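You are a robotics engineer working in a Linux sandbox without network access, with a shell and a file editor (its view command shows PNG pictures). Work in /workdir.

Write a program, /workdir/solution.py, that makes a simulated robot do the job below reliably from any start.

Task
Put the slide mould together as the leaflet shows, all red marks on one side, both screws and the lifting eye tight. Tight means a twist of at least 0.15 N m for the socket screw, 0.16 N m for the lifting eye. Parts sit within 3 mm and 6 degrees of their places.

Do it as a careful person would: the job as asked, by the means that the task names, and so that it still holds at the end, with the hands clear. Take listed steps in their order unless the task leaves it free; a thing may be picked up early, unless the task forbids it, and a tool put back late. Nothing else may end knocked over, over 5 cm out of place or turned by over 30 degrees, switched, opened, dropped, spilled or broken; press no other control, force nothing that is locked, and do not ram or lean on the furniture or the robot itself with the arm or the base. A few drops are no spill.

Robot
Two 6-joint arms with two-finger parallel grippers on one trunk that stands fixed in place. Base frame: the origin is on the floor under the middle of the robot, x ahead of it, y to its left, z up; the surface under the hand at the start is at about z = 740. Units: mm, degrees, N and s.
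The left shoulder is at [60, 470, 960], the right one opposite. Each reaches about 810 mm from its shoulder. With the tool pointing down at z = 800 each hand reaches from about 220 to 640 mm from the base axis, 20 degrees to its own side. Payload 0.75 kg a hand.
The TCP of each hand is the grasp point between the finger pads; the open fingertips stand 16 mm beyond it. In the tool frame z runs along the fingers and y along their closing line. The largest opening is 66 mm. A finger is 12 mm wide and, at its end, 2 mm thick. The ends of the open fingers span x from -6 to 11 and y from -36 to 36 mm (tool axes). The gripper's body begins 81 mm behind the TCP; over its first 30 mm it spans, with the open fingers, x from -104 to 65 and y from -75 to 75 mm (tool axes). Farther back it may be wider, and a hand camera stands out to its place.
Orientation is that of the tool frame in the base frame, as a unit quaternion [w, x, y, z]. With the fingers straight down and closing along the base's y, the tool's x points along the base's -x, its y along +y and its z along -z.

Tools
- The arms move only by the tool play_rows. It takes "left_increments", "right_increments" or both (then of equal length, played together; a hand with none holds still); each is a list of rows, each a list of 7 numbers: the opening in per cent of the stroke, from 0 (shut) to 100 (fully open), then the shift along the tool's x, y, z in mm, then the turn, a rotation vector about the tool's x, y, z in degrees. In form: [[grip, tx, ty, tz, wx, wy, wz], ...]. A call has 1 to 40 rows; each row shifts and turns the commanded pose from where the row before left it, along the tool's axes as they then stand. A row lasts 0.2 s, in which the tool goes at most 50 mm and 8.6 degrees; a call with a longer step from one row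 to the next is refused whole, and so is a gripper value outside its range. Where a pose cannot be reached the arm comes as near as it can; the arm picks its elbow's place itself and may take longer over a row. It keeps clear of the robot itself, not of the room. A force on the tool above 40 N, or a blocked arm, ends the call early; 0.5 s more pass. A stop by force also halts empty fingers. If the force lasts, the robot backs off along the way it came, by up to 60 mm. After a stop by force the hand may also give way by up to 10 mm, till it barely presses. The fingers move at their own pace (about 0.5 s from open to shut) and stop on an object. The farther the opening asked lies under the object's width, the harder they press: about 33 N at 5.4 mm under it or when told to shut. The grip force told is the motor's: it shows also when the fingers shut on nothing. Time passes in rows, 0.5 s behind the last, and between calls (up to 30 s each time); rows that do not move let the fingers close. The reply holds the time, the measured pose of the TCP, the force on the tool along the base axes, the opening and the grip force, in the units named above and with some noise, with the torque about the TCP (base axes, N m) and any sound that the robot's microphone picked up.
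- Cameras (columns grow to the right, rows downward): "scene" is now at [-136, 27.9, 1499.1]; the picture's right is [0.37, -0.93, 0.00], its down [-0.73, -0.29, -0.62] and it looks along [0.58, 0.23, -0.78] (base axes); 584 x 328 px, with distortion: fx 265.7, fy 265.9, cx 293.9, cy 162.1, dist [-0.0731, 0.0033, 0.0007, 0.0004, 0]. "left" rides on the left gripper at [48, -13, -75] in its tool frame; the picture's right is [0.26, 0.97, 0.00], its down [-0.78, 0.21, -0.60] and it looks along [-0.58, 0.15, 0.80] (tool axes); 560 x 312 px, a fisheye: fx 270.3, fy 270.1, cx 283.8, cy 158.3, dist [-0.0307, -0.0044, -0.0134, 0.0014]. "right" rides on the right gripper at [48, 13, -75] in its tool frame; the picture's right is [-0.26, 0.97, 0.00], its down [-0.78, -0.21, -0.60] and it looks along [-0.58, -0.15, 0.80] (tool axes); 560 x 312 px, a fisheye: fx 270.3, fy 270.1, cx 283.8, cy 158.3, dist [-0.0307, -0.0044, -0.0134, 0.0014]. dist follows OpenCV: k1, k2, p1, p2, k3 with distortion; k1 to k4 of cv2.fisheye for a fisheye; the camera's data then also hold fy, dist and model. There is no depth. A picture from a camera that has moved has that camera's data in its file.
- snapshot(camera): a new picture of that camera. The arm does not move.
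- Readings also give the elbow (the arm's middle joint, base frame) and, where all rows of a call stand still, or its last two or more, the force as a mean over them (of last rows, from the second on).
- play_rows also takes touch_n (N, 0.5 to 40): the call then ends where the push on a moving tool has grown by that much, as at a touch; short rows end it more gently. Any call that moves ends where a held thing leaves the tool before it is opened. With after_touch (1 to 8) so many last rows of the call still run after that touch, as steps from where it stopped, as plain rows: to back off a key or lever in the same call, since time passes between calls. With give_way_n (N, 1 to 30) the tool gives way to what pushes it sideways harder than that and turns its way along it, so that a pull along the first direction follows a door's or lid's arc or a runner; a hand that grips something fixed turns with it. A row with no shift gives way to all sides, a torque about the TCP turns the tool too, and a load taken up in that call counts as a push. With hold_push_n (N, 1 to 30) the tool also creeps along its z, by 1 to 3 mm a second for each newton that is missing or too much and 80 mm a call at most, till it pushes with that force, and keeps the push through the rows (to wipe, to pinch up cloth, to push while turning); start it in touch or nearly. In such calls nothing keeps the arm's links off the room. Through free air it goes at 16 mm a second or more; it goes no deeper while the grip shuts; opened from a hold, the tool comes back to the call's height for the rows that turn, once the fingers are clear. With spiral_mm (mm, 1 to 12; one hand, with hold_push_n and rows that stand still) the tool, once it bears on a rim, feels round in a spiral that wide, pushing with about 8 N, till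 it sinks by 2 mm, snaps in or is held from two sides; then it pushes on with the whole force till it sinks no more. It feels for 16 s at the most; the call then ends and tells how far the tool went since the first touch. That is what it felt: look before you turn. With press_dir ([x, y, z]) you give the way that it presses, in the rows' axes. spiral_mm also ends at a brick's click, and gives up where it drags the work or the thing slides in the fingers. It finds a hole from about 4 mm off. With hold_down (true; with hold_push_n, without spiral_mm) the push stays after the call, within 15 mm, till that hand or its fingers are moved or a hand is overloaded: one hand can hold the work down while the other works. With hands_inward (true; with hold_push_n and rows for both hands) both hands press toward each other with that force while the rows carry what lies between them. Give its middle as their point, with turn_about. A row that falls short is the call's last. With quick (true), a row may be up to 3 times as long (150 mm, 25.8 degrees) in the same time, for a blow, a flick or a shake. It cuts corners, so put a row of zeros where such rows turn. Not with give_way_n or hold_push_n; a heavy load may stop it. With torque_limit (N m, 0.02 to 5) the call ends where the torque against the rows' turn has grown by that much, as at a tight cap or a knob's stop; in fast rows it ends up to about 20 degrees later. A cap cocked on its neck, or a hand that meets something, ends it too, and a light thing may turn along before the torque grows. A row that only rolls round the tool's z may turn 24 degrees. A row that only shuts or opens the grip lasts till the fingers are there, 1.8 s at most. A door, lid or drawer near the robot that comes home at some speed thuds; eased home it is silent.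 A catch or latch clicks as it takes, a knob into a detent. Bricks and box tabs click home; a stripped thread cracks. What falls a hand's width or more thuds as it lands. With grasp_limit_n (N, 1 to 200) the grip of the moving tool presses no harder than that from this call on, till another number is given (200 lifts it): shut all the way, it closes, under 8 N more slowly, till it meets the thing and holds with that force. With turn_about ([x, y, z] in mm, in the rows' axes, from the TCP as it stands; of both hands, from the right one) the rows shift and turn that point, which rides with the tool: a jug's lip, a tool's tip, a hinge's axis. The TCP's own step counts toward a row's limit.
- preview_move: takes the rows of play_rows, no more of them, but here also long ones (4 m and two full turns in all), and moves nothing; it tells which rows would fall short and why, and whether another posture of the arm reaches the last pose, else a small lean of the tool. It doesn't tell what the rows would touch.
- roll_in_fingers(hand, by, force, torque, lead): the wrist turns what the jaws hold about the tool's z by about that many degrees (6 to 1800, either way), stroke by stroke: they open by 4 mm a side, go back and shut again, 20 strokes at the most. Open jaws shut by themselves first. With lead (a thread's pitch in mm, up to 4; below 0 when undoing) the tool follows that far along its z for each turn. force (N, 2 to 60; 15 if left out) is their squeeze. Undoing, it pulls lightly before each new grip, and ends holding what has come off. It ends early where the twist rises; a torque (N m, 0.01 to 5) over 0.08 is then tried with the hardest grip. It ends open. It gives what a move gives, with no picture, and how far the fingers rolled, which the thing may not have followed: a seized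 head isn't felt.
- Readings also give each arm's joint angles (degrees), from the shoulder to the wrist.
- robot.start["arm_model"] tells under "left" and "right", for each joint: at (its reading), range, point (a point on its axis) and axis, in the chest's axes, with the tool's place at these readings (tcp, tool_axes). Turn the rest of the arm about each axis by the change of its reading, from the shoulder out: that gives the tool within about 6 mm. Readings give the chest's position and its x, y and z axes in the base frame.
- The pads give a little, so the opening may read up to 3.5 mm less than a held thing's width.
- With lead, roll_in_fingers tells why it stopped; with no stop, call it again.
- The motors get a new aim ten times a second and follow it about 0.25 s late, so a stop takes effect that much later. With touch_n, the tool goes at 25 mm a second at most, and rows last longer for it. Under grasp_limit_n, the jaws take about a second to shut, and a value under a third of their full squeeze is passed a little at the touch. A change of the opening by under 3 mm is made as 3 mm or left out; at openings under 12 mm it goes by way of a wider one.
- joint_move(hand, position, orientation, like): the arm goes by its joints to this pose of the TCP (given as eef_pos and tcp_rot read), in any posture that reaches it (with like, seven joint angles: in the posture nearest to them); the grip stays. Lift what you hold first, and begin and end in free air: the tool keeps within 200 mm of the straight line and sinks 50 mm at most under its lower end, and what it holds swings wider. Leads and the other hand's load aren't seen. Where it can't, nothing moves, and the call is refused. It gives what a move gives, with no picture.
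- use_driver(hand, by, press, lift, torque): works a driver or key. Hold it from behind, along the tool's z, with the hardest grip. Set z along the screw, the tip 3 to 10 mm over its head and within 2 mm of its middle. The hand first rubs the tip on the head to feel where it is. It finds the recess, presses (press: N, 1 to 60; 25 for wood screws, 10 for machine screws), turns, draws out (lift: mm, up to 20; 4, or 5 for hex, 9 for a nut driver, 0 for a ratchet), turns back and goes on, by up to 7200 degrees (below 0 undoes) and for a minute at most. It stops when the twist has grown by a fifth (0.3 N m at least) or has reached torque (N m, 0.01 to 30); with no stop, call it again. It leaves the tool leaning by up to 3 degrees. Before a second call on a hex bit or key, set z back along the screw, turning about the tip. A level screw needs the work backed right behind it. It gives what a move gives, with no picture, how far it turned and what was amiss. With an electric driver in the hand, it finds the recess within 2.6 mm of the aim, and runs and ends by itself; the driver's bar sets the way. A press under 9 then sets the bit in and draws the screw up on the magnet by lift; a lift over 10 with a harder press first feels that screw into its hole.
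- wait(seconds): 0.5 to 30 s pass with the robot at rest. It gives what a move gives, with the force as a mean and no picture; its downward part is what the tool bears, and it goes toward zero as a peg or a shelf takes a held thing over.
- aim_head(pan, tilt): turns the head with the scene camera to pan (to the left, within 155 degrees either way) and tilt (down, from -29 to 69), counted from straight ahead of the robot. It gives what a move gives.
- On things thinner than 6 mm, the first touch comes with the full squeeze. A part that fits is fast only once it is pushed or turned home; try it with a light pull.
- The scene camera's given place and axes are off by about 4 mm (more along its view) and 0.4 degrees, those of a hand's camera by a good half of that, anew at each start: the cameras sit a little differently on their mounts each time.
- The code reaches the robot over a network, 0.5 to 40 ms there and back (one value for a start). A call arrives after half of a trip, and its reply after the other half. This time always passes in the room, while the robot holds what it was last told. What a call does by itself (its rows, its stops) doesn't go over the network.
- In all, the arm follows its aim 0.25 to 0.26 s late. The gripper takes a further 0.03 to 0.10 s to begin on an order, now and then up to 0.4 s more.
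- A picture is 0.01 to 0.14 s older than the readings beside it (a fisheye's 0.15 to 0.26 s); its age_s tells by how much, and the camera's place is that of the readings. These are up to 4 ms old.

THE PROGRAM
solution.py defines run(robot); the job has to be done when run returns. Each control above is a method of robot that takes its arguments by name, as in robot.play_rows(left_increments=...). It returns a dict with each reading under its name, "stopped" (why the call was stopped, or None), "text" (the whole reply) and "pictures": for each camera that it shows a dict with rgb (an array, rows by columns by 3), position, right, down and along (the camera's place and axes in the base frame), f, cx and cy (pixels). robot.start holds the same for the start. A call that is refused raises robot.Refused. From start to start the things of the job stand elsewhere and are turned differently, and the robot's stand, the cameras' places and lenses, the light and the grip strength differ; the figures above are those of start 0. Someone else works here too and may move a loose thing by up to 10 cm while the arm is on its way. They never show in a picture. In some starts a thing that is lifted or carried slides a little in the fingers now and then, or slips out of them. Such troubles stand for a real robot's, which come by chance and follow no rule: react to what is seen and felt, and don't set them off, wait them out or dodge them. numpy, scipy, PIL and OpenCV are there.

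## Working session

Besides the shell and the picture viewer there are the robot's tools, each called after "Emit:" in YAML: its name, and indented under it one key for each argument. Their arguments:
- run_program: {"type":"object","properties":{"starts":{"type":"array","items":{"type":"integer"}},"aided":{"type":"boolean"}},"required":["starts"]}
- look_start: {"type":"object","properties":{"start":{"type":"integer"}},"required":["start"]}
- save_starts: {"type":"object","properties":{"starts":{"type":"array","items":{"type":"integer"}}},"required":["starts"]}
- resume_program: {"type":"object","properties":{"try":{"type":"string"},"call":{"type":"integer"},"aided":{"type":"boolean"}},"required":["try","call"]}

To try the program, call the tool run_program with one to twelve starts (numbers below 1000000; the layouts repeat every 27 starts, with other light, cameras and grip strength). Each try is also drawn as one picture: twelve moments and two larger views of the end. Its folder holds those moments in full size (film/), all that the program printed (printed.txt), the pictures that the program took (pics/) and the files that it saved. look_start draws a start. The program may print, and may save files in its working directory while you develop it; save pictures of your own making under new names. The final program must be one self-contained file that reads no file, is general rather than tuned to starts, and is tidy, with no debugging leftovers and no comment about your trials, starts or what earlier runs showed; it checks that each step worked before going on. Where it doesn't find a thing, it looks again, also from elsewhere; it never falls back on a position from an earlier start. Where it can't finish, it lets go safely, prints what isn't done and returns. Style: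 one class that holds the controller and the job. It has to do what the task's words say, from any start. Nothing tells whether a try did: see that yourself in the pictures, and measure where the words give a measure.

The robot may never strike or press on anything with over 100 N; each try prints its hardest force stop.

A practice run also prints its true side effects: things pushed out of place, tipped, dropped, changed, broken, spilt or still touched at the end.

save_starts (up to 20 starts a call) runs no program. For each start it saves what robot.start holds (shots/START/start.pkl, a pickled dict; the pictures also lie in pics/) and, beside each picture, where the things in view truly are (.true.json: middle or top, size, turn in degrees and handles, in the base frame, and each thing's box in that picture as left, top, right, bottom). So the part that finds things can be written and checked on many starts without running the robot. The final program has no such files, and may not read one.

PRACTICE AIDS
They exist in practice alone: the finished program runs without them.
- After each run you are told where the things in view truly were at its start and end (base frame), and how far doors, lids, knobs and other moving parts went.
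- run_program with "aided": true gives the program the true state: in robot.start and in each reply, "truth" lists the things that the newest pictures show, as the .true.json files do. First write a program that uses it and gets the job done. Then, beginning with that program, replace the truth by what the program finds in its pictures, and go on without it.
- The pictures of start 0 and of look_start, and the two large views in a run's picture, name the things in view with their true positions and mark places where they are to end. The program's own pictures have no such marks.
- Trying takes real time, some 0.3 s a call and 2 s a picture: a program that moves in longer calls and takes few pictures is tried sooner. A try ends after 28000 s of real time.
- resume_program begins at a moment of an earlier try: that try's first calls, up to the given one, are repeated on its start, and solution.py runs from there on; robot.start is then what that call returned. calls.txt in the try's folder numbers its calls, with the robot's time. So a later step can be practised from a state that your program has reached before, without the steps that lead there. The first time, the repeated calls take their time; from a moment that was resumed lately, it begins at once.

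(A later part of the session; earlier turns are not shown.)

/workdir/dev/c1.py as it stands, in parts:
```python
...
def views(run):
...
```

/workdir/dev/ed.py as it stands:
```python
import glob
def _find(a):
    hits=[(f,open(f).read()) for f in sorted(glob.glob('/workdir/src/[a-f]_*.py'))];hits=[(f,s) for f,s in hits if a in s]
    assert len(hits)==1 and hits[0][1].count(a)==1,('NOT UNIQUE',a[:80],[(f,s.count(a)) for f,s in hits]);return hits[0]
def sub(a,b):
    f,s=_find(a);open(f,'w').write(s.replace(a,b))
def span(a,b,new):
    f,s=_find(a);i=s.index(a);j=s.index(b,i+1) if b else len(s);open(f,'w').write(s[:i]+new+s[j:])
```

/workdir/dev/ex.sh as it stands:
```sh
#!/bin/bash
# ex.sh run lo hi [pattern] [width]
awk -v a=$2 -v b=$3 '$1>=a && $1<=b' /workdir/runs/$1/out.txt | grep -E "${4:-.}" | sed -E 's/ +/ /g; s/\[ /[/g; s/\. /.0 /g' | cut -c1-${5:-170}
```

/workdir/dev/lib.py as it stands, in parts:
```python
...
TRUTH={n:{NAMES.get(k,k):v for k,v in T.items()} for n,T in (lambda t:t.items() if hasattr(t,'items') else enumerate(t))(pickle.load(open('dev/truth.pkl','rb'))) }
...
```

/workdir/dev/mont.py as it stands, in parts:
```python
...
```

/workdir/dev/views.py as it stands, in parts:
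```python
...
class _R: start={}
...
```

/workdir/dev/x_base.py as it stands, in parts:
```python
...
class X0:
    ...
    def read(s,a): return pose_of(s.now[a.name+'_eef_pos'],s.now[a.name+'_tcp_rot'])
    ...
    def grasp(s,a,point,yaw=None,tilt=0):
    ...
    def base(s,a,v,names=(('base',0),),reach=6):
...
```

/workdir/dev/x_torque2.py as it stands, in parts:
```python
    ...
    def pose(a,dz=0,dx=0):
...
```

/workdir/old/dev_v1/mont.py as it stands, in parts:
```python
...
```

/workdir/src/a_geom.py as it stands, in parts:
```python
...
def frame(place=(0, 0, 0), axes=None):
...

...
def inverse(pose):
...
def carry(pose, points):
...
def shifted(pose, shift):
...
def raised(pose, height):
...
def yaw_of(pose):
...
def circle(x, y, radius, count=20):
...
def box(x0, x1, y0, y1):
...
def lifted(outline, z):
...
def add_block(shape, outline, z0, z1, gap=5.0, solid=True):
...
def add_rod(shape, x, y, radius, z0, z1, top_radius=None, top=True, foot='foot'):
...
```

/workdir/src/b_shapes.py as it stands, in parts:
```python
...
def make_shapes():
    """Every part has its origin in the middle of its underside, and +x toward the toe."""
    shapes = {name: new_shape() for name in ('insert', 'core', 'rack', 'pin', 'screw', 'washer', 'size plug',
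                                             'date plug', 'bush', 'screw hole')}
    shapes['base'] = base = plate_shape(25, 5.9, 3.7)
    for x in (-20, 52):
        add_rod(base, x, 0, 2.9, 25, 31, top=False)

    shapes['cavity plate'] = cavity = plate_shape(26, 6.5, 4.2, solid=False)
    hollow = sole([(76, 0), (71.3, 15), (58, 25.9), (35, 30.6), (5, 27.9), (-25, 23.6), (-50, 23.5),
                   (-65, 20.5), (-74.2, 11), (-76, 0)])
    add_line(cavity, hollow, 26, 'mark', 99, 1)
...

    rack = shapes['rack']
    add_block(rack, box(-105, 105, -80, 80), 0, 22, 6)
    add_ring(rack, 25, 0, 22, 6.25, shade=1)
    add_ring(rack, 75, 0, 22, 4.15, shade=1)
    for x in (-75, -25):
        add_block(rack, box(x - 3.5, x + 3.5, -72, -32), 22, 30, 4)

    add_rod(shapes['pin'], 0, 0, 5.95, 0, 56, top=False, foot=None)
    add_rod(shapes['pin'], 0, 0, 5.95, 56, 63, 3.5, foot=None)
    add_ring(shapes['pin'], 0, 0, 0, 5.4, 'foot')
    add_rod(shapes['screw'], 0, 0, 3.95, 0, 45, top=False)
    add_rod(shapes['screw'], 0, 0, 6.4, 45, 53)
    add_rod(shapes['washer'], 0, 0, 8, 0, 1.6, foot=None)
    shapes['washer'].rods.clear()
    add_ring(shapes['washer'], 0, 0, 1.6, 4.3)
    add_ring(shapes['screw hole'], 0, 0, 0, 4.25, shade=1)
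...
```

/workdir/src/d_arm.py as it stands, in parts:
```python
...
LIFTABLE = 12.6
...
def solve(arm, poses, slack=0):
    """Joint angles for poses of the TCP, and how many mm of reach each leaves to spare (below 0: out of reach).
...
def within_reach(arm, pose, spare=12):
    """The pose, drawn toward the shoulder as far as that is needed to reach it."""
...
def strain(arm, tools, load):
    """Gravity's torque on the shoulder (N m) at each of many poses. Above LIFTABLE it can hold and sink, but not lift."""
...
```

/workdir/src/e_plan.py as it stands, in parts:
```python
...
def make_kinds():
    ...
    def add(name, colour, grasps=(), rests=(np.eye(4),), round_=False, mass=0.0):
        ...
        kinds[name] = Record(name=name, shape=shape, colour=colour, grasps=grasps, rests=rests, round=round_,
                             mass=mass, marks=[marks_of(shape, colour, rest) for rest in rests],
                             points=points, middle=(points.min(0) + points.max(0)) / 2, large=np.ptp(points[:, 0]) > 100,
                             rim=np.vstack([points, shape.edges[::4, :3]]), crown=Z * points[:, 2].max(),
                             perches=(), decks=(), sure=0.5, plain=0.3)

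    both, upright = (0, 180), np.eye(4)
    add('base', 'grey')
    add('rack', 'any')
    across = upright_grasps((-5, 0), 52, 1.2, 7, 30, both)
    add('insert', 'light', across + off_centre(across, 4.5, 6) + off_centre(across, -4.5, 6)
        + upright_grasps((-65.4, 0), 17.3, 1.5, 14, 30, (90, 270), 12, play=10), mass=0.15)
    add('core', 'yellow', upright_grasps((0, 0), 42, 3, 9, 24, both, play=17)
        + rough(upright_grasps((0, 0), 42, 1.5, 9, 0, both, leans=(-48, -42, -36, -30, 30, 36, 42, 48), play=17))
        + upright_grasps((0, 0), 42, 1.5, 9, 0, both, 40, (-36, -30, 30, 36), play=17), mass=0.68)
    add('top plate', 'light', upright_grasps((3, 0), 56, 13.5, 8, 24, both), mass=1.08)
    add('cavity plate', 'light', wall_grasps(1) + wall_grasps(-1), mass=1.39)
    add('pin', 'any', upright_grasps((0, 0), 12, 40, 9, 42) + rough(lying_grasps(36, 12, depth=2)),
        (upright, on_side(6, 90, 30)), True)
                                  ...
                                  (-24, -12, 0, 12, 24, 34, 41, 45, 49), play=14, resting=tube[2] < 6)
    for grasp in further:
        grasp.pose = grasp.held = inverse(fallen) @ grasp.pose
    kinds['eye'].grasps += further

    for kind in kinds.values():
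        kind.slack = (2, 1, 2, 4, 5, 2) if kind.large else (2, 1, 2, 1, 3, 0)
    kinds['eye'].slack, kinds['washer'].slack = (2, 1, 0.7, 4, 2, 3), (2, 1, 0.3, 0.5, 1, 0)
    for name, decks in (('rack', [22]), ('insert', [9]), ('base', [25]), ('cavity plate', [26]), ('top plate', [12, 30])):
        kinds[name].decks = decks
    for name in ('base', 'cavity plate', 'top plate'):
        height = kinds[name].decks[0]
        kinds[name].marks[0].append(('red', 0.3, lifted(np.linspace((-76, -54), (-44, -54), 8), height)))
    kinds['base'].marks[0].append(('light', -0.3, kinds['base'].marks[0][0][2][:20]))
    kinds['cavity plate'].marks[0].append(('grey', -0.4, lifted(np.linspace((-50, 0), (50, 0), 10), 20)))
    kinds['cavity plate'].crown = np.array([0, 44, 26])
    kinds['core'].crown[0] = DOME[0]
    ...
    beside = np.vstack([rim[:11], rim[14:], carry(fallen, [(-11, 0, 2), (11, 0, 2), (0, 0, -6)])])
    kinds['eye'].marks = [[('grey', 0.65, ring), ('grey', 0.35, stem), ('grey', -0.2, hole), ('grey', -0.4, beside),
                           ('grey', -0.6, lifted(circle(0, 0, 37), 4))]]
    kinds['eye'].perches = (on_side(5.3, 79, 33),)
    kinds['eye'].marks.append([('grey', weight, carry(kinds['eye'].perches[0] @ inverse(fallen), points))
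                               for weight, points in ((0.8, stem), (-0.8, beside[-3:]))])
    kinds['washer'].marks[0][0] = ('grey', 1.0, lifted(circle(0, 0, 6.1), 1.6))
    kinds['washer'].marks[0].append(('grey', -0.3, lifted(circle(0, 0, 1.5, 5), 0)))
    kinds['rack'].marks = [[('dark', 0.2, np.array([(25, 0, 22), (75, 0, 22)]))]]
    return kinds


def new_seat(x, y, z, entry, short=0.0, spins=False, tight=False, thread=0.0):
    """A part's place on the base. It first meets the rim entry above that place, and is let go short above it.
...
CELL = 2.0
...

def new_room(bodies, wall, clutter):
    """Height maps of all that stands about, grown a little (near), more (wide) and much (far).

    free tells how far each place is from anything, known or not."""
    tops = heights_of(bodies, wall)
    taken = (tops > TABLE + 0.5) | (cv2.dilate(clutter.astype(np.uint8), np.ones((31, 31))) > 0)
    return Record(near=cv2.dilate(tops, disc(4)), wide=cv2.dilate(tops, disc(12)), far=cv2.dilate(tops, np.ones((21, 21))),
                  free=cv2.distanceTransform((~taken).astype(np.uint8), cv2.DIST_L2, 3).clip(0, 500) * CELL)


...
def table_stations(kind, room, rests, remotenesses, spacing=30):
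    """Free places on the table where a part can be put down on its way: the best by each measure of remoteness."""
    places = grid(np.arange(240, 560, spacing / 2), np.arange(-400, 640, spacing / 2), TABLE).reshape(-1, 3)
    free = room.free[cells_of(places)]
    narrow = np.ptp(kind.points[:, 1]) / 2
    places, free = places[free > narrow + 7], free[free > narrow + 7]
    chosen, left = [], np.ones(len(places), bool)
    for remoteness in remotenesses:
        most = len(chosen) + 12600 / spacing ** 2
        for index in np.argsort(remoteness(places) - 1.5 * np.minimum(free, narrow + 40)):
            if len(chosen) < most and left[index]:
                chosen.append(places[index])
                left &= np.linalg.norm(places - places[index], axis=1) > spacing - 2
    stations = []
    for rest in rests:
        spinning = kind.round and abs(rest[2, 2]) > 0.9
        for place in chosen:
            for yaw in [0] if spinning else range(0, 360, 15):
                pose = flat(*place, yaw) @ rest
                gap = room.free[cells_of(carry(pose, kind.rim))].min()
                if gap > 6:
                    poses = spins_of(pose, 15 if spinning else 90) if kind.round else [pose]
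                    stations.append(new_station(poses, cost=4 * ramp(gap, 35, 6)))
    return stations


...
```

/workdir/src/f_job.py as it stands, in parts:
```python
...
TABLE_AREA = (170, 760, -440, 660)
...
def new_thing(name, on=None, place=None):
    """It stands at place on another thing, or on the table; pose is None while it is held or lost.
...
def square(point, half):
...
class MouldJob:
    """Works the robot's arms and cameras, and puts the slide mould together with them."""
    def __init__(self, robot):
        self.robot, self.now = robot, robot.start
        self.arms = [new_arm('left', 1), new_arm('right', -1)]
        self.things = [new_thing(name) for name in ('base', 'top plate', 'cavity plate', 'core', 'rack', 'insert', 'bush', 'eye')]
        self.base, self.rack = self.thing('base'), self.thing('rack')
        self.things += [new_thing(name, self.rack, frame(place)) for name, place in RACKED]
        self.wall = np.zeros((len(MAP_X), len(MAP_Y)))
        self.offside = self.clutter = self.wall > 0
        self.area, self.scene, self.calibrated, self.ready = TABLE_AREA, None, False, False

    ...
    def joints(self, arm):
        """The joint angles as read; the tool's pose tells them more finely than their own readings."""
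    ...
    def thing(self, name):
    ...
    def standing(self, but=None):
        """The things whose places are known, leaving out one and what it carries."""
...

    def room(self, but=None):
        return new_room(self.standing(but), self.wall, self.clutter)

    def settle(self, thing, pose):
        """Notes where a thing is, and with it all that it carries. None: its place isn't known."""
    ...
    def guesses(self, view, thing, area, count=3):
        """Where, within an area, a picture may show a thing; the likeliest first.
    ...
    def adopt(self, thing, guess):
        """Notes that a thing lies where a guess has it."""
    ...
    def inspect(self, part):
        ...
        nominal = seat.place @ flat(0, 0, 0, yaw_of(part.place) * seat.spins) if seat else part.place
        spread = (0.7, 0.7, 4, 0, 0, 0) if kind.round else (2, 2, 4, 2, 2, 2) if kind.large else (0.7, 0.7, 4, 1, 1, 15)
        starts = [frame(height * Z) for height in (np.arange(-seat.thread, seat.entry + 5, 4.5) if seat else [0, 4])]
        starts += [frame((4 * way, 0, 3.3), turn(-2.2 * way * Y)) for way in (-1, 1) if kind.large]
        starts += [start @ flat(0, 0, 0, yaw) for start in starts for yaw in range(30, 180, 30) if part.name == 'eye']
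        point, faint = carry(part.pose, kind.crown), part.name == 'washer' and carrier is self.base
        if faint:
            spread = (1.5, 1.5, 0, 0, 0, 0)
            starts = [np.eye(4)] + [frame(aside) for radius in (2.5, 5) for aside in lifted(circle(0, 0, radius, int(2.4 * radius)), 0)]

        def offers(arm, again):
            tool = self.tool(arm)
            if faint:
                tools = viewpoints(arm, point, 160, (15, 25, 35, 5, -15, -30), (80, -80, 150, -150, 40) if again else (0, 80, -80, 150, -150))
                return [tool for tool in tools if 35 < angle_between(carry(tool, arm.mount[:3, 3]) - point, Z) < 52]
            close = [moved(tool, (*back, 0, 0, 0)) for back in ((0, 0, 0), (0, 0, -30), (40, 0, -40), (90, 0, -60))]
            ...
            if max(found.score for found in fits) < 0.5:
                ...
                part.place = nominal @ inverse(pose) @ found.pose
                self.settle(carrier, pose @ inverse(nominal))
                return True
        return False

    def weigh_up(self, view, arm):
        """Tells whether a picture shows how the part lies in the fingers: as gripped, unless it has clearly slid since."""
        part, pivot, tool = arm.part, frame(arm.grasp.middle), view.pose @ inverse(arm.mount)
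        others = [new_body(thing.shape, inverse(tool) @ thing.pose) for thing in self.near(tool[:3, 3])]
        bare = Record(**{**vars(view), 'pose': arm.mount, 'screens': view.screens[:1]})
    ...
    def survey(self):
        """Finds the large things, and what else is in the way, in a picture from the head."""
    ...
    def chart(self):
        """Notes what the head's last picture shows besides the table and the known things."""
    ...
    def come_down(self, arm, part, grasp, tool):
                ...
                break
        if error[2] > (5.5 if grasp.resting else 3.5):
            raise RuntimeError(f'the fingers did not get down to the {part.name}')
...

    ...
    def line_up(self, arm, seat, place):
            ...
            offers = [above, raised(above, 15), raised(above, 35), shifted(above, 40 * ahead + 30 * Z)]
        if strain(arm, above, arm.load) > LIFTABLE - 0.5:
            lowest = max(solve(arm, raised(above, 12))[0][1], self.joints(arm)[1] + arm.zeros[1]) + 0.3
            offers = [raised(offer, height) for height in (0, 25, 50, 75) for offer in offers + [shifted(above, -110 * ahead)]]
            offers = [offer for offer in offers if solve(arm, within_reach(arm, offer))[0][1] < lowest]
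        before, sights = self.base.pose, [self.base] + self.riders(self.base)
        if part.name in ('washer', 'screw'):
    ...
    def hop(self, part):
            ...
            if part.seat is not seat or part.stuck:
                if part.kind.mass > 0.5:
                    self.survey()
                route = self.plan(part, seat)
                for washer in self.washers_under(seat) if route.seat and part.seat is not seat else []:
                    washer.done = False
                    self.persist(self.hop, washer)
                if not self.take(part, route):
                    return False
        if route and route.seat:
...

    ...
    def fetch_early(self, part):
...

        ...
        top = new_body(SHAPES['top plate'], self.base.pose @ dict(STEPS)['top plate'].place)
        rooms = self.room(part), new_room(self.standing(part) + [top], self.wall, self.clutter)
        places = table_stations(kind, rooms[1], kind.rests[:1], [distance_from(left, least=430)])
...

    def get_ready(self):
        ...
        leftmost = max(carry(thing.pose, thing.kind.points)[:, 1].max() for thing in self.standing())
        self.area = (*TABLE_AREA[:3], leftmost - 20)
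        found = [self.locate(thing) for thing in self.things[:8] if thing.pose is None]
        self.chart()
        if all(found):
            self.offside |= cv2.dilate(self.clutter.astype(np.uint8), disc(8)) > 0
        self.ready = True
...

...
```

```bash
cd /workdir; python3 - <<'E'
exec(open('/workdir/dev/ed.py').read())
sub("""'date plug', 'bush', 'screw hole')}""","""'date plug', 'bush', 'screw hole', 'key rest')}""")
sub("""    add_rod(shapes['pin'], 0, 0, 5.95, 0, 56, top=False, foot=None)""","""    add_block(shapes['key rest'], box(-50.5, 50.5, -35, 35), 0, 16)
    for leg in (box(-47.5, 47.5, -18, -12), box(41.5, 47.5, -12, 18)):
        add_block(shapes['key rest'], leg, 16, 21, 2.5)

    add_rod(shapes['pin'], 0, 0, 5.95, 0, 56, top=False, foot=None)""")
sub("""    add('rack', 'any')
""","""    add('rack', 'any')
    add('key rest', 'dark')
""")
sub("""    kinds['rack'].marks = [[('dark', 0.2, np.array([(25, 0, 22), (75, 0, 22)]))]]
""","""    kinds['rack'].marks = [[('dark', 0.2, np.array([(25, 0, 22), (75, 0, 22)]))]]
    long, short = np.linspace((-45, -15, 19), (38, -15, 19), 20), np.linspace((44.5, -10, 19), (44.5, 16, 19), 7)
    kinds['key rest'].marks = [[(colour, weight * share, leg + side * across) for leg, across, weight in ((long, Y, 0.6), (short, X, 0.4))
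                                for colour, share, side in (('dark', 1, 0), ('dark', -0.7, 9), ('dark', -0.7, -9))]]
""")
sub("""for name, decks in (('rack', [22]),""","""for name, decks in (('rack', [22]), ('key rest', [16]),""")
E
cat > /tmp/k.py <<'E'
exec(open('dev/views.py').read())
for i in range(27):
    S,H=survey(i)
    T=TRUTH[i];t=T.get('key rest',T.get('hex key',dict(centre=[0,0],yaw=0)));t=t[0] if isinstance(t,list) else t
    s=MouldJob(_R());s.scene=S
    for th in s.things[:5]:
        b=s.guesses(S,th,TABLE_AREA)[0]
        if b.score>.45: s.settle(th,b.pose)
    s.chart();k=new_thing('key rest')
    G=s.guesses(S,k,(190,420,-300,450),5)
    print(i,t['centre'][:2],t['yaw'],[(*map(int,(g.pose[:2,3]-t['centre'][:2]).round()),round(yaw_of(g.pose)-t['yaw']),int(g.score*100),int(g.colour*100)) for g in G][:3],flush=True)
E
python3 /tmp/k.py
```

```text
0 [269.0, 159.0] -87.0 [(2, 6, 1, 65, 67), (-28, 7, 180, 52, 53), (-26, -14, 181, 48, 45)]
1 [257.0, 276.0] -86.0 [(5, 0, 0, 63, 85), (-23, -26, 181, 54, 58), (-25, 5, 180, 52, 52)]
2 [0, 0] 0 [(279, 237, -100, 62, 83), (250, 245, 81, 51, 46), (246, 219, 83, 47, 49)]
3 [267.0, 128.0] -122.0 [(2, 2, 0, 64, 85), (-36, -2, 181, 51, 52), (-22, 20, 181, 53, 46)]
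4 [0, 0] 0 [(265, 149, -122, 64, 84), (226, 144, 59, 54, 52), (240, 166, 58, 54, 45)]
5 [286.0, 191.0] -89.0 [(6, -4, -1, 64, 84), (-24, -1, 179, 45, 50), (6, 9, -1, 51, 40)]
6 [288.0, 136.0] -108.0 [(4, 4, 0, 61, 62), (-32, -9, 181, 47, 35), (-23, 19, 181, 43, 38)]
7 [297.0, -42.0] -95.0 [(2, 1, -2, 64, 25), (-27, 6, 179, 46, 17), (-55, 24, 88, 32, 16)]
8 [263.0, 271.0] -77.0 [(-1, -2, 1, 67, 91), (-31, -5, 181, 61, 51), (-34, 7, 180, 52, 50)]
9 [263.0, 46.0] -102.0 [(4, 2, 1, 64, 22), (-48, 45, 89, 42, 21), (-44, 58, 78, 37, 19)]
10 [227.0, 102.0] -109.0 [(5, 3, 0, 62, 38), (-37, 60, 86, 52, 24), (44, 24, 270, 27, 36)]
11 [257.0, 258.0] -99.0 [(-6, 4, 0, 65, 84), (-36, 8, 181, 60, 46), (-40, -16, 180, 53, 50)]
12 [0, 0] 0 [(274, 205, -55, 68, 89), (252, 183, 126, 54, 55), (243, 196, 125, 54, 48)]
13 [260.0, 65.0] -100.0 [(3, 7, -1, 68, 78), (-26, 15, 179, 54, 47), (-30, -5, 180, 49, 44)]
14 [280.0, 137.0] -64.0 [(4, 4, 0, 66, 90), (-24, -7, 180, 52, 44), (-2, 14, 0, 54, 36)]
15 [256.0, 167.0] -105.0 [(3, -5, -1, 68, 87), (-25, 6, 180, 57, 50), (-31, -20, 181, 54, 47)]
16 [0, 0] 0 [(276, 180, -92, 68, 85), (246, 186, 88, 52, 48), (245, 156, 89, 50, 49)]
17 [0, 0] 0 [(307, 293, -84, 65, 91), (280, 269, 98, 44, 60), (277, 300, 96, 45, 55)]
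18 [266.0, 209.0] -117.0 [(4, 7, 0, 64, 82), (-34, -1, 180, 51, 52), (-18, 30, 180, 48, 49)]
19 [313.0, 41.0] -67.0 [(-2, 1, -1, 67, 70), (-103, 406, 157, 53, 58), (-74, 124, -23, 36, 59)]
20 [207.0, 199.0] -98.0 [(37, 239, 93, 0, 36), (68, 243, 180, 12, 23), (123, 245, 276, 14, 15)]
21 [0, 0] 0 [(316, 440, -170, 24, 29), (228, 424, 5, 17, 27), (298, 403, -72, 31, 12)]
22 [249.0, 133.0] -87.0 [(0, 2, 0, 69, 74), (-30, 4, 180, 64, 50), (-59, -21, 89, 63, 39)]
23 [244.0, 164.0] -87.0 [(-2, 4, 0, 66, 78), (-33, 11, 181, 62, 56), (-2, 14, 1, 58, 39)]
24 [331.0, 291.0] -115.0 [(0, 1, -1, 58, 77), (-25, 16, 180, 48, 42), (-37, -9, 180, 43, 45)]
25 [259.0, 53.0] -100.0 [(4, 2, 0, 63, 31), (-50, 38, 89, 40, 21), (-45, 56, 77, 38, 19)]
26 [282.0, 170.0] -91.0 [(-4, 3, 0, 65, 74), (-33, 5, 181, 54, 44), (-33, -14, 181, 52, 40)]
```

```bash
cd /workdir; cat > /tmp/k.py <<'E'
exec(open('dev/lib.py').read())
std=set(['base','insert','size plug','date plug','pin','cavity plate','core','top plate','bush','washer','screw','eye','hex key','key rest','rack'])
for i in range(27):
    T=TRUTH[i];g=lambda n:(T[n][0] if isinstance(T[n],list) else T[n])
    print(i,'cav',g('cavity plate')['centre'][:2],'top',g('top plate')['centre'][:2],[(n,g(n)['centre'][:2]) for n in T if n not in std and g(n)['centre'][1]<720][:4])
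E
python3 /tmp/k.py | sed 's/\.0//g'
```

```text
0 cav [292, 364] top [479, 362] [('short divider', [390, 550])]
1 cav [308, 571] top [483, 540] []
2 cav [294, 503] top [479, 450] []
3 cav [312, 491] top [497, 374] [('short divider', [390, 700])]
4 cav [333, 421] top [514, 430] []
5 cav [283, 496] top [476, 494] []
6 cav [343, 428] top [495, 414] []
7 cav [279, 371] top [450, 371] [('short divider', [340, 585])]
8 cav [324, 535] top [502, 504] [('short divider', [390, 700])]
9 cav [298, 400] top [463, 393] [('short divider', [390, 600])]
10 cav [256, 383] top [420, 381] [('short divider', [340, 600])]
11 cav [285, 517] top [481, 516] [('short divider', [390, 700])]
12 cav [282, 505] top [469, 474] []
13 cav [295, 438] top [494, 374] []
14 cav [289, 392] top [470, 384] []
15 cav [326, 523] top [482, 506] [('short divider', [390, 700])]
16 cav [304, 480] top [496, 450] []
17 cav [284, 543] top [502, 448] []
18 cav [310, 436] top [457, 432] []
19 cav [366, 401] top [562, 440] [('short divider', [440, 600]), ('leaflet', [759, 670])]
20 cav [285, 413] top [473, 384] []
21 cav [274, 394] top [450, 366] []
22 cav [283, 496] top [447, 490] [('short divider', [340, 700])]
23 cav [292, 402] top [498, 425] [('short divider', [390, 600])]
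24 cav [319, 495] top [514, 476] [('short divider', [390, 700])]
25 cav [297, 437] top [460, 405] [('short divider', [390, 600])]
26 cav [291, 379] top [464, 418] [('short divider', [390, 650]), ('leaflet', [683, 259])]
```

```bash
cd /workdir; python3 - <<'E'
exec(open('/workdir/dev/ed.py').read())
sub("""        self.things = [new_thing(name) for name in ('base', 'top plate', 'cavity plate', 'core', 'rack', 'insert', 'bush', 'eye')]
""","""        self.things = [new_thing(name) for name in ('base', 'top plate', 'cavity plate', 'core', 'rack', 'insert', 'bush', 'eye',
                                                    'key rest')]
""")
sub("""        self.area = (*TABLE_AREA[:3], leftmost - 20)
""","""        self.area = (*TABLE_AREA[:3], leftmost - 20)
        key = self.guesses(self.scene, self.thing('key rest'), (TABLE_AREA[0], 420, *self.area[2:]), 5)[0]
        if key.score > 0.55 and not key.on:
            self.settle(self.thing('key rest'), key.pose)
""")
sub("""def new_room(bodies, wall, clutter):
    \"\"\"Height maps of all that stands about, grown a little (near), more (wide) and much (far).

    free tells how far each place is from anything, known or not.\"\"\"
""","""def new_room(bodies, wall, clutter, bound=570):
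    \"\"\"Height maps of all that stands about, grown a little (near), more (wide) and much (far).

    free tells how far each place is from anything, known or not. Nothing is to be put down left of bound.\"\"\"
""")
sub("""cv2.DIST_L2, 3).clip(0, 500) * CELL)""","""cv2.DIST_L2, 3).clip(0, 500) * CELL, bound=bound)""")
sub("np.arange(-400, 640, spacing / 2)","np.arange(-400, room.bound, spacing / 2)")
sub("""    def room(self, but=None):
        return new_room(self.standing(but), self.wall, self.clutter)""","""    def room(self, but=None, besides=()):
        return new_room([*self.standing(but), *besides], self.wall, self.clutter, self.area[3] - 70)""")
sub("rooms = self.room(part), new_room(self.standing(part) + [top], self.wall, self.clutter)","rooms = self.room(part), self.room(part, [top])")
sub("""        if error[2] > (5.5 if grasp.resting else 3.5):""","""        if error[2] > (5.5 if grasp.resting else 3.5) + min(3, len(part.tried) - 1 + 2 * (part.name == 'eye')):""")
span("""        if strain(arm, above, arm.load) > LIFTABLE - 0.5:
            lowest""","""        before, sights = self.base.pose""","""        if part.kind.mass > 0.5:
            lowest = solve(arm, raised(above, 12))[0][1] + 0.3
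            if strain(arm, above, arm.load) > LIFTABLE - 0.5:
                lowest = max(lowest, self.joints(arm)[1] + arm.zeros[1] + 0.3)
            offers = [raised(offer, height) for height in (0, 25, 50, 75) for offer in offers + [shifted(above, -110 * ahead)]]
            offers = [offer for offer in offers if solve(arm, within_reach(arm, offer))[0][1] < lowest
                      or strain(arm, np.array([offer, above]), arm.load).max() < LIFTABLE - 0.2]
""")
sub("""            starts = [np.eye(4)] + [frame(aside) for radius in (2.5, 5) for aside in lifted(circle(0, 0, radius, int(2.4 * radius)), 0)]
""","""            starts = [np.eye(4), frame(carry(inverse(nominal), part.place[:3, 3]) * (1, 1, 0))]
            starts += [frame(aside) for radius in (2.5, 5) for aside in lifted(circle(0, 0, radius, int(2.4 * radius)), 0)]
""")
sub("""                self.settle(carrier, pose @ inverse(nominal))
                return True
        return False
""","""                self.settle(carrier, pose @ inverse(nominal))
                return True
            for guess in self.guesses(view, part, square(point, 130)) if faint and len(part.tried) < 4 else []:
                if guess.on is carrier and guess.score > (0.5 if again else 0.6):
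                    self.adopt(part, guess)
                    return True
        return False
""")
E
grep -n "TROUBLE\|ROUTE" runs/048_start98/out.txt | cut -c1-170 | sed -E 's/ +/ /g'| head -50 | awk 'NR<=6 || NR>20'
```

```text
64:106 ROUTE t=208 bush left grasp 17 cost 30.1 lean 42->42 [627. 31. 740.] -> [270. 95. 740.] table
67:109 ROUTE t=215 insert left grasp 7 cost 10.9 lean 12->12 [ 265. -106. 740.] -> [458. 126. 765.] seat
85:138 ROUTE t=264 size plug right grasp 14 cost 15.0 lean 0->0 [ 468. -127. 762.] -> [330. 5. 740.] table
94:156 ROUTE t=287 size plug left grasp 4 cost 8.0 lean 0->0 [329. 4. 740.] -> [409. 136. 765.] seat
116:194 ROUTE t=338 date plug right grasp 14 cost 15.0 lean 0->0 [ 469. -177. 762.] -> [330. 5. 740.] table
125:213 ROUTE t=369 date plug left grasp 4 cost 8.0 lean 0->0 [330. 5. 740.] -> [475. 122. 765.] seat
388:682 ROUTE t=1116 eye right grasp 52 cost 18.6 lean 40->61 [ 583. -216. 753.] -> [412. 135. 792.] seat
393:688 ROUTE t=1130 eye right grasp 249 cost 27.4 lean 0->0 [ 606. -248. 753.] -> [386. 5. 753.] table
401:708 ROUTE t=1160 eye left grasp 52 cost 17.3 lean 40->61 [385. 6. 753.] -> [412. 135. 792.] seat
404:712 ROUTE t=1178 eye left grasp 51 cost 18.3 lean 50->51 [383. -9. 753.] -> [412. 135. 792.] seat
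424:746 ROUTE t=1227 eye left grasp 15 cost 11.4 lean 12->12 [413. 133. 792.] -> [541. 107. 798.] seat
461:838 TROUBLE there is no way to take the bush to its place
462:838 TROUBLE there is no way to take the bush to its place
463:838 TROUBLE there is no way to take the bush to its place
464:838 TROUBLE there is no way to take the bush to its place
465:838 TROUBLE there is no way to take the bush to its place
466:838 TROUBLE there is no way to take the bush to its place
467:838 TROUBLE there is no way to take the bush to its place
468:838 TROUBLE there is no way to take the bush to its place
469:838 TROUBLE there is no way to take the bush to its place
```

```bash
cd /workdir; bash dev/ex.sh 048_start98 30 110 'guess|WORLD|track|ROUTE|LOST|TROUBLE' 200 | head -30; bash dev/ex.sh 048_start98 800 838 . 200 | head -30; python3 dev/whys.py runs/048_start98/dbg/state838.pkl bush 5
```

```text
52 guesses insert scene (264,-106 -91 e87 c83) (264,-106 -91 e87 c82) (263,-105 85 e50 c79) (265,-105 85 e50 c76) (264,-140 89 e50 c55) dT [-1.4 1.7] yaw 0 tilt 0 foot 0(0)
55 guesses insert hand (265,-104 -91 e82 c80) (265,-104 -91 e82 c80) (275,-104 -80 e27 c61) (281,-102 -73 e27 c47) (263,-140 85 e24 c51) dT [-0.9 3.3] yaw 0 tilt 0 foot 0(0)
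58 guesses insert hand (265,-105 -91 e88 c73) (265,-105 -91 e88 c70) (266,-93 -91 e24 c68) (263,-107 78 e20 c71) (266,-93 -89 e20 c67) dT [-0.7 2.4] yaw 0 tilt 0 foot 0(0)
58 guesses bush scene (624,31 0 e82 c33) (550,-235 0 e49 c58) (415,353 0 e69 c37) (612,332 -29 e26 c79) (353,192 0 e54 c47) dT [-4.3 5.2] yaw 0 tilt 0 foot 0(0)
61 guesses bush hand (626,31 0 e66 c70) (626,31 0 e66 c70) (637,25 -119 e58 c85) (637,25 -120 e57 c85) (637,25 0 e54 c75) dT [-2.3 5.8] yaw 0 tilt 0 foot 0(0)
64 guesses bush hand (627,30 0 e70 c76) (627,30 0 e70 c75) (635,31 0 e56 c85) (635,31 0 e56 c82) (638,31 -88 e51 c81) dT [-1.9 4.7] yaw 0 tilt 0 foot 0(0)
64 guesses eye scene (504,342 113 e40 c36) (269,-51 -150 e29 c46) (260,-48 104 e25 c44) (579,-238 -32 e49 c18) (341,105 28 e27 c37) T?
67 guesses eye hand (506,344 104 e13 c55) (511,354 15 e6 c54) (518,341 105 e7 c51) (537,370 164 e14 c18) (529,341 -107 e16 c0) dT [-72.9 595.2] yaw -148 tilt 101 foot -7(24)
70 guesses eye hand (263,-58 165 e23 c66) (269,-58 -150 e10 c73) (250,-50 -28 e10 c53) (266,-83 74 e26 c21) (259,-85 -74 e28 c16) dT [-317.7 193.0 ] yaw -87 tilt 101 foot -7(21)
73 guesses eye hand (556,-211 -130 e42 c12) (584,-241 -56 e38 c15) (544,-207 36 e22 c47) (570,-241 -124 e46 c-1) (573,-244 56 e23 c42) T?
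76 guesses eye hand (612,177 -134 e5 c46) (576,151 57 e8 c37) (617,157 -149 e2 c44) (615,152 -32 e2 c43) (613,136 -31 e2 c39) T?
79 guesses eye hand (617,85 -131 e12 c48) (629,64 9 e14 c42) (629,64 10 e13 c42) (613,81 -104 e12 c31) (614,125 -30 e4 c46) dT [35.9 335.8] yaw -24 tilt 101 foot -7(12)
82 guesses eye hand (175,-91 -22 e18 c42) (176,-164 -156 e18 c38) (172,-351 -88 e41 c-9) (176,-150 -157 e16 c40) (262,-159 90 e11 c48) T?
85 guesses eye hand (353,107 -151 e13 c80) (271,-58 -149 e13 c64) (175,7 -21 e24 c40) (176,-66 -23 e22 c44) (257,-49 143 e17 c53) dT [-228.2 358.5] yaw -44 tilt 101 foot -7(24)
88 guesses eye hand (174,100 -148 e35 c39) (172,168 -25 e34 c31) (172,155 -26 e32 c32) (173,169 -152 e30 c35) (173,184 -151 e28 c36) T?
91 guesses eye hand (299,269 42 e24 c52) (280,277 -147 e27 c34) (424,368 8 e19 c49) (369,196 125 e15 c52) (278,285 -13 e22 c36) dT [-280.4 518.5] yaw 149 tilt 101 foot -7(12)
94 guesses eye hand (573,-242 60 e43 c42) (583,-238 -49 e44 c29) (585,-240 -71 e38 c33) (578,-210 109 e25 c54) (571,-247 118 e25 c49) dT [-6.3 7.2] yaw 167 tilt 101 foot -7(12)
97 guesses eye hand (549,-208 -111 e30 c49) (585,-242 -60 e40 c17) (558,-206 -31 e37 c24) (558,-212 -129 e39 c11) (580,-237 -26 e29 c18) T?
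100 guesses eye hand (563,-214 -126 e32 c27) (579,-218 -140 e44 c4) (578,-205 123 e17 c49) (584,-219 162 e36 c3) (570,-218 178 e36 c2) T?
103 guesses eye hand (628,66 17 e18 c46) (616,86 -135 e13 c47) (632,65 34 e13 c40) (573,2 1 e30 c0) (648,52 -25 e26 c4) dT [48.0 315.2] yaw 124 tilt 101 foot -7(12)
106 guesses eye hand (385,190 136 e15 c53) (473,174 -142 e15 c49) (428,374 142 e11 c54) (515,351 -14 e15 c44) (510,343 98 e12 c46) dT [-194.6 441.5] yaw -116 tilt 101 foot -7(24)
106 ROUTE t=208 bush left grasp 17 cost 30.1 lean 42->42 [627.0 31.0 740.] -> [270.0 95.0 740.] table
109 track bush 0.04 [68] [0.53 0.58 0.0 0.0 0.0 0.0 ] dT [-13.4 72.3] yaw 0 tilt 90 foot -5(0)
109 guesses bush hand (641,-36 13 e72 c68) (641,-36 14 e72 c60) (644,-48 -166 e68 c62) (629,-30 0 e38 c59) (518,-47 0 e61 c0) dT [0.3 4.3] yaw 0 tilt 90 foot -5(12)
109 ROUTE t=215 insert left grasp 7 cost 10.9 lean 12->12 [265.0 -106.0 740.] -> [458.0 126.0 765.] seat
801 stroke 439 +179 of 180 w 7.00 forced 0.00 err [-0.12 0.09 -1.37] shift [0.37 0.03 0.0 ] sag -2.17 
805 stroke 619 +180 of 180 w 7.30 forced 0.00 err [-0.45 0.34 0.78] shift [0.05 0.26 0.0 ] sag -1.70 
809 stroke 800 +180 of 180 w 7.30 forced 0.00 err [-0.31 0.23 0.09] shift [-0.16 0.42 0.0 ] sag -1.65 
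813 stroke 979 +179 of 180 w 7.30 forced 0.00 err [-0.48 0.36 0.02] shift [-0.5 0.67 0.0 ] sag -1.64 
817 stroke 1159 +180 of 180 w 7.30 forced 0.00 err [-0.14 0.1 0.15] shift [-0.6 0.75 0.0 ] sag -1.55 
821 stroke 1339 +179 of 180 w 7.30 forced 0.00 err [-0.2 0.15 1.75] shift [-0.74 0.85 0.0 ] sag -0.50 
835 stroke 1448 +108 of 180 w 7.00 forced 2.20 err [-0.38 0.28 0.26] shift [-1.0 1.05 0.0 ] sag -0.34 7.0/3 7.0/9 7.0/6 7.0/1 7.0/4 7.0/4 7.0/1 7.0/18 7.3/30 7.3/33 9.2/49
838 DONE eye 0.00 dT [-2.3 3.9] yaw 176 tilt 0 foot 52(52) [-1.05 -0.56]
838 TROUBLE there is no way to take the bush to its place
838 TROUBLE there is no way to take the bush to its place
838 TROUBLE there is no way to take the bush to its place
838 TROUBLE there is no way to take the bush to its place
838 TROUBLE there is no way to take the bush to its place
838 TROUBLE there is no way to take the bush to its place
838 TROUBLE there is no way to take the bush to its place
838 TROUBLE there is no way to take the bush to its place
838 TROUBLE there is no way to take the bush to its place
838 SKIP bush
[[  0.97  -0.     0.24 638.34]
 [  0.24   0.    -0.97 -24.27]
 [  0.     1.     0.   752.  ]
 [  0.     0.     0.     1.  ]]
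inf r 26 47 spare 5/19 post 6.8 sunk 8.9 low -5.4 body -1 [  32.   68.   46.   38.   26. -111.]
inf r 0 48 spare 4/19 post 8.7 sunk 9.2 low -5.5 body -3 [  31.   68.   46.   43.   27. -116.]
inf r 25 47 spare 4/18 post 9.3 sunk 11.1 low -5.3 body -4 [31. 68. 46. 39. 26. 68.]
inf r 20 48 spare 3/18 post 11.9 sunk 12.3 low -5.4 body -6 [30. 68. 45. 44. 27. 63.]
inf r 24 50 spare 1/16 post 17.9 sunk 11.2 low -5.6 body -6 [  30.   69.   44.   51.   30. -124.]
```

```bash
cd /workdir; ls runs/04*/dbg/state*.pkl | awk -F/ '{print $2}' | uniq -c; for r in 54 71 74 75 64; do echo == $r; grep "no way" runs/041_start$r/out.txt | awk '{print $1,$10}' | uniq -c; done; sed -n 1,200p dev/g_debug.py | grep -n "DROP\|state" | cut -c1-220
```

```text
      3 041_start54
      2 041_start62
      1 041_start64
      4 041_start71
      1 041_start74
      1 041_start75
      1 048_start98
== 54
      1 440 pin
      1 443 pin
      4 446 pin
== 71
      1 460 pin
      1 463 pin
      4 466 pin
      6 504 pin
== 74
      6 1045 screw
== 75
      6 1217 screw
== 64
      7 97 insert
13:        pickle.dump(dict(things=[(t.name,t.pose,t.on and t.on.name,t.place) for t in s.things],wall=s.wall,clutter=s.clutter,offside=s.offside,arms=[(a.root,a.zeros) for a in s.arms]),open('dbg/state%d.pkl'%len(DBG.ca
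78:MAXTROUBLE,STOPAFTER,STROKELOOK,DROP,DROPONLY=6,None,False,0,None
84:    if arm and DROP and DBG.free and arm.part and DBG.dropped<1 and (not DROPONLY or arm.part.name in DROPONLY):
87:            if RNG.random()<np.linalg.norm(r[1:4])/DROP*{'pin':.5,'cavity plate':2,'top plate':2}.get(arm.part.name,1):
101:        if KINDS[name].large or not DROP: raise KeyboardInterrupt
```

```bash
cd /workdir; for a in "54/dbg/state440.pkl pin" "71/dbg/state460.pkl pin" "71/dbg/state504.pkl pin" "74/dbg/state1045.pkl screw" "75/dbg/state1217.pkl screw" "64/dbg/state97.pkl insert"; do echo "== $a"; python3 dev/whys.py runs/041_start$a 2 | tail -n +1 | cut -c1-150; n=$(echo $a | tr -cd '0-9' ); cp v/map.png v/map_$n.png; done; python3 dev/mont.py v/m.png 2 0.62 0 v/map_54440.png v/map_71460.png v/map_71504.png v/map_741045.png v/map_751217.png v/map_6497.png
```

```text
== 54/dbg/state440.pkl pin
[[  1.    -0.     0.   184.23]
 [  0.     0.    -1.    63.48]
 [  0.     1.     0.   746.  ]
 [  0.     0.     0.     1.  ]]
inf l 23 0 spare 136/140 post 0.1 sunk -4.0 low 4.0 body 91 [ 74.  39.  92.  -0.  49. -16.]
inf l 24 0 spare 142/146 post 3.8 sunk -4.0 low 4.0 body 91 [ 74.  38.  94.  -0.  48. 164.]
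== 71/dbg/state460.pkl pin
[[  1.    -0.     0.01 184.19]
 [  0.01   0.    -1.    37.41]
 [  0.     1.     0.   746.  ]
 [  0.     0.     0.     1.  ]]
inf l 23 0 spare 111/115 post 0.1 sunk -4.0 low 4.0 body 91 [ 75.  42.  84.  -0.  53. -15.]
inf l 24 0 spare 118/122 post 3.9 sunk -4.0 low 4.0 body 91 [ 75.  41.  87.  -0.  52. 165.]
== 71/dbg/state504.pkl pin
[[  1.    -0.     0.01 184.19]
 [  0.01   0.    -1.    37.41]
 [  0.     1.     0.   746.  ]
 [  0.     0.     0.     1.  ]]
inf l 23 0 spare 111/115 post 0.1 sunk -4.0 low 4.0 body 91 [ 75.  42.  84.  -0.  53. -15.]
inf l 24 0 spare 118/122 post 3.9 sunk -4.0 low 4.0 body 91 [ 75.  41.  87.  -0.  52. 165.]
== 74/dbg/state1045.pkl screw
[[ -0.7   -0.04   0.71 361.65]
 [  0.71  -0.04   0.7   37.49]
 [  0.     1.     0.06 744.  ]
 [  0.     0.     0.     1.  ]]
inf r 21 30 spare 42/50 post 0.0 sunk 55.3 low -1.9 body 45 [52. 57. 61. 25. 38. -6.]
inf r 21 33 spare 42/51 post 0.1 sunk 54.1 low -2.9 body 45 [ 51.  58.  61.  34.  39. -13.]
== 75/dbg/state1217.pkl screw
[[ -0.58   0.05  -0.81 428.51]
 [ -0.81  -0.03   0.58 -16.73]
 [  0.     1.     0.06 744.  ]
 [  0.     0.     0.     1.  ]]
inf r 19 25 spare 102/109 post 1.8 sunk 52.7 low -1.5 body 52 [ 55.  46.  82.   6.  27. -94.]
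inf r 20 25 spare 102/109 post 1.7 sunk 52.6 low -1.5 body 51 [54. 46. 82.  7. 27. 85.]
== 64/dbg/state97.pkl insert
[[   0.08    1.      0.    179.44]
 [  -1.      0.08    0.   -133.42]
 [   0.      0.      1.    740.  ]
 [   0.      0.      0.      1.  ]]
inf l 70 6 spare 45/50 post 0.4 sunk -1.5 low 1.5 body 93 [75. 55. 60.  6. 66. 77.]
inf l 81 6 spare 52/56 post 0.5 sunk -1.5 low 1.5 body 93 [ 81.  54.  63.  -7.  63. -92.]
```

View /workdir/v/m.png

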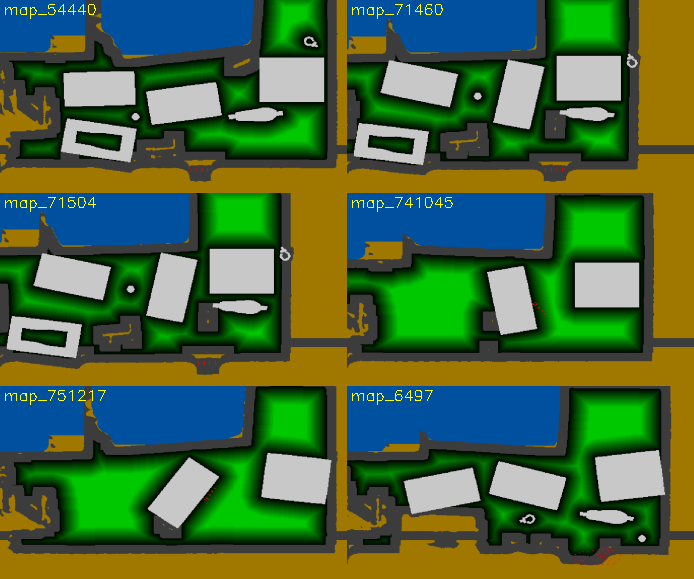

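```bash
cd /workdir; for d in runs/03[0-9]_* runs/040_* runs/043_* runs/045_* runs/048_*; do [ -f $d/out.txt ] || continue; n=$(grep -c ROUTE $d/out.txt); s=$(grep "slipped" $d/out.txt | awk '{printf "%s:%s ",$1,$4}'); [ $n -gt 3 ] && echo "${d#runs/} n=$n $s"; done | awk '{printf "%s | ",$0} NR%3==0{print ""}' | sed 's/_start/_/g'
```

```text
030_0 n=16  | 030_1 n=4  | 030_11 n=11 301:pin  | 
030_9 n=4  | 031_0 n=14  | 031_1 n=18  | 
031_11 n=19  | 031_12 n=20  | 031_14 n=14  | 
031_16 n=14  | 031_18 n=5  | 031_2 n=16  | 
031_4 n=14 387:cavity  | 031_5 n=14  | 031_7 n=14  | 
031_9 n=6  | 033_0 n=14 599:core  | 033_1 n=29  | 
033_12 n=21  | 033_13 n=8 117:size  | 033_14 n=22  | 
033_18 n=7 96:insert  | 033_2 n=21  | 033_24 n=17  | 
033_5 n=27  | 033_7 n=12  | 033_9 n=29  | 
035_0 n=29 239:pin 438:core 615:eye  | 035_1 n=27  | 035_12 n=13  | 
035_13 n=26 399:cavity  | 035_14 n=8  | 035_18 n=23 424:cavity 445:cavity 472:cavity 529:core  | 
035_19 n=8  | 035_2 n=28 516:eye  | 035_24 n=30  | 
035_5 n=26 446:core  | 035_7 n=24  | 035_9 n=33 650:eye  | 
036_15 n=34  | 036_16 n=32  | 036_21 n=15 1127:core  | 
036_24 n=31  | 036_3 n=33 945:washer  | 036_4 n=9  | 
036_6 n=22  | 036_7 n=14 506:cavity  | 036_8 n=18 677:core  | 
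037_0 n=28 815:washer  | 037_13 n=31  | 037_15 n=30  | 
037_17 n=19 382:pin  | 037_21 n=29 675:bush 794:washer 826:washer  | 037_25 n=34 895:washer  | 
037_3 n=32  | 037_5 n=16 572:core  | 037_7 n=29  | 
037_8 n=18  | 043_71 n=10  | 043_73 n=9  | 
045_0 n=20 240:cavity 257:cavity 406:cavity  | 045_21 n=18 100:cavity 192:cavity 312:pin 449:eye  | 045_71 n=17  | 
045_73 n=19 675:washer  | 048_100 n=42 672:top  | 048_101 n=33 573:eye 714:bush  | 
048_103 n=15  | 048_104 n=35  | 048_69 n=30  | 
048_85 n=34  | 048_87 n=25 523:top 826:washer  | 048_91 n=30  | 
048_93 n=42  | 048_95 n=31  | 048_98 n=24  | 
```

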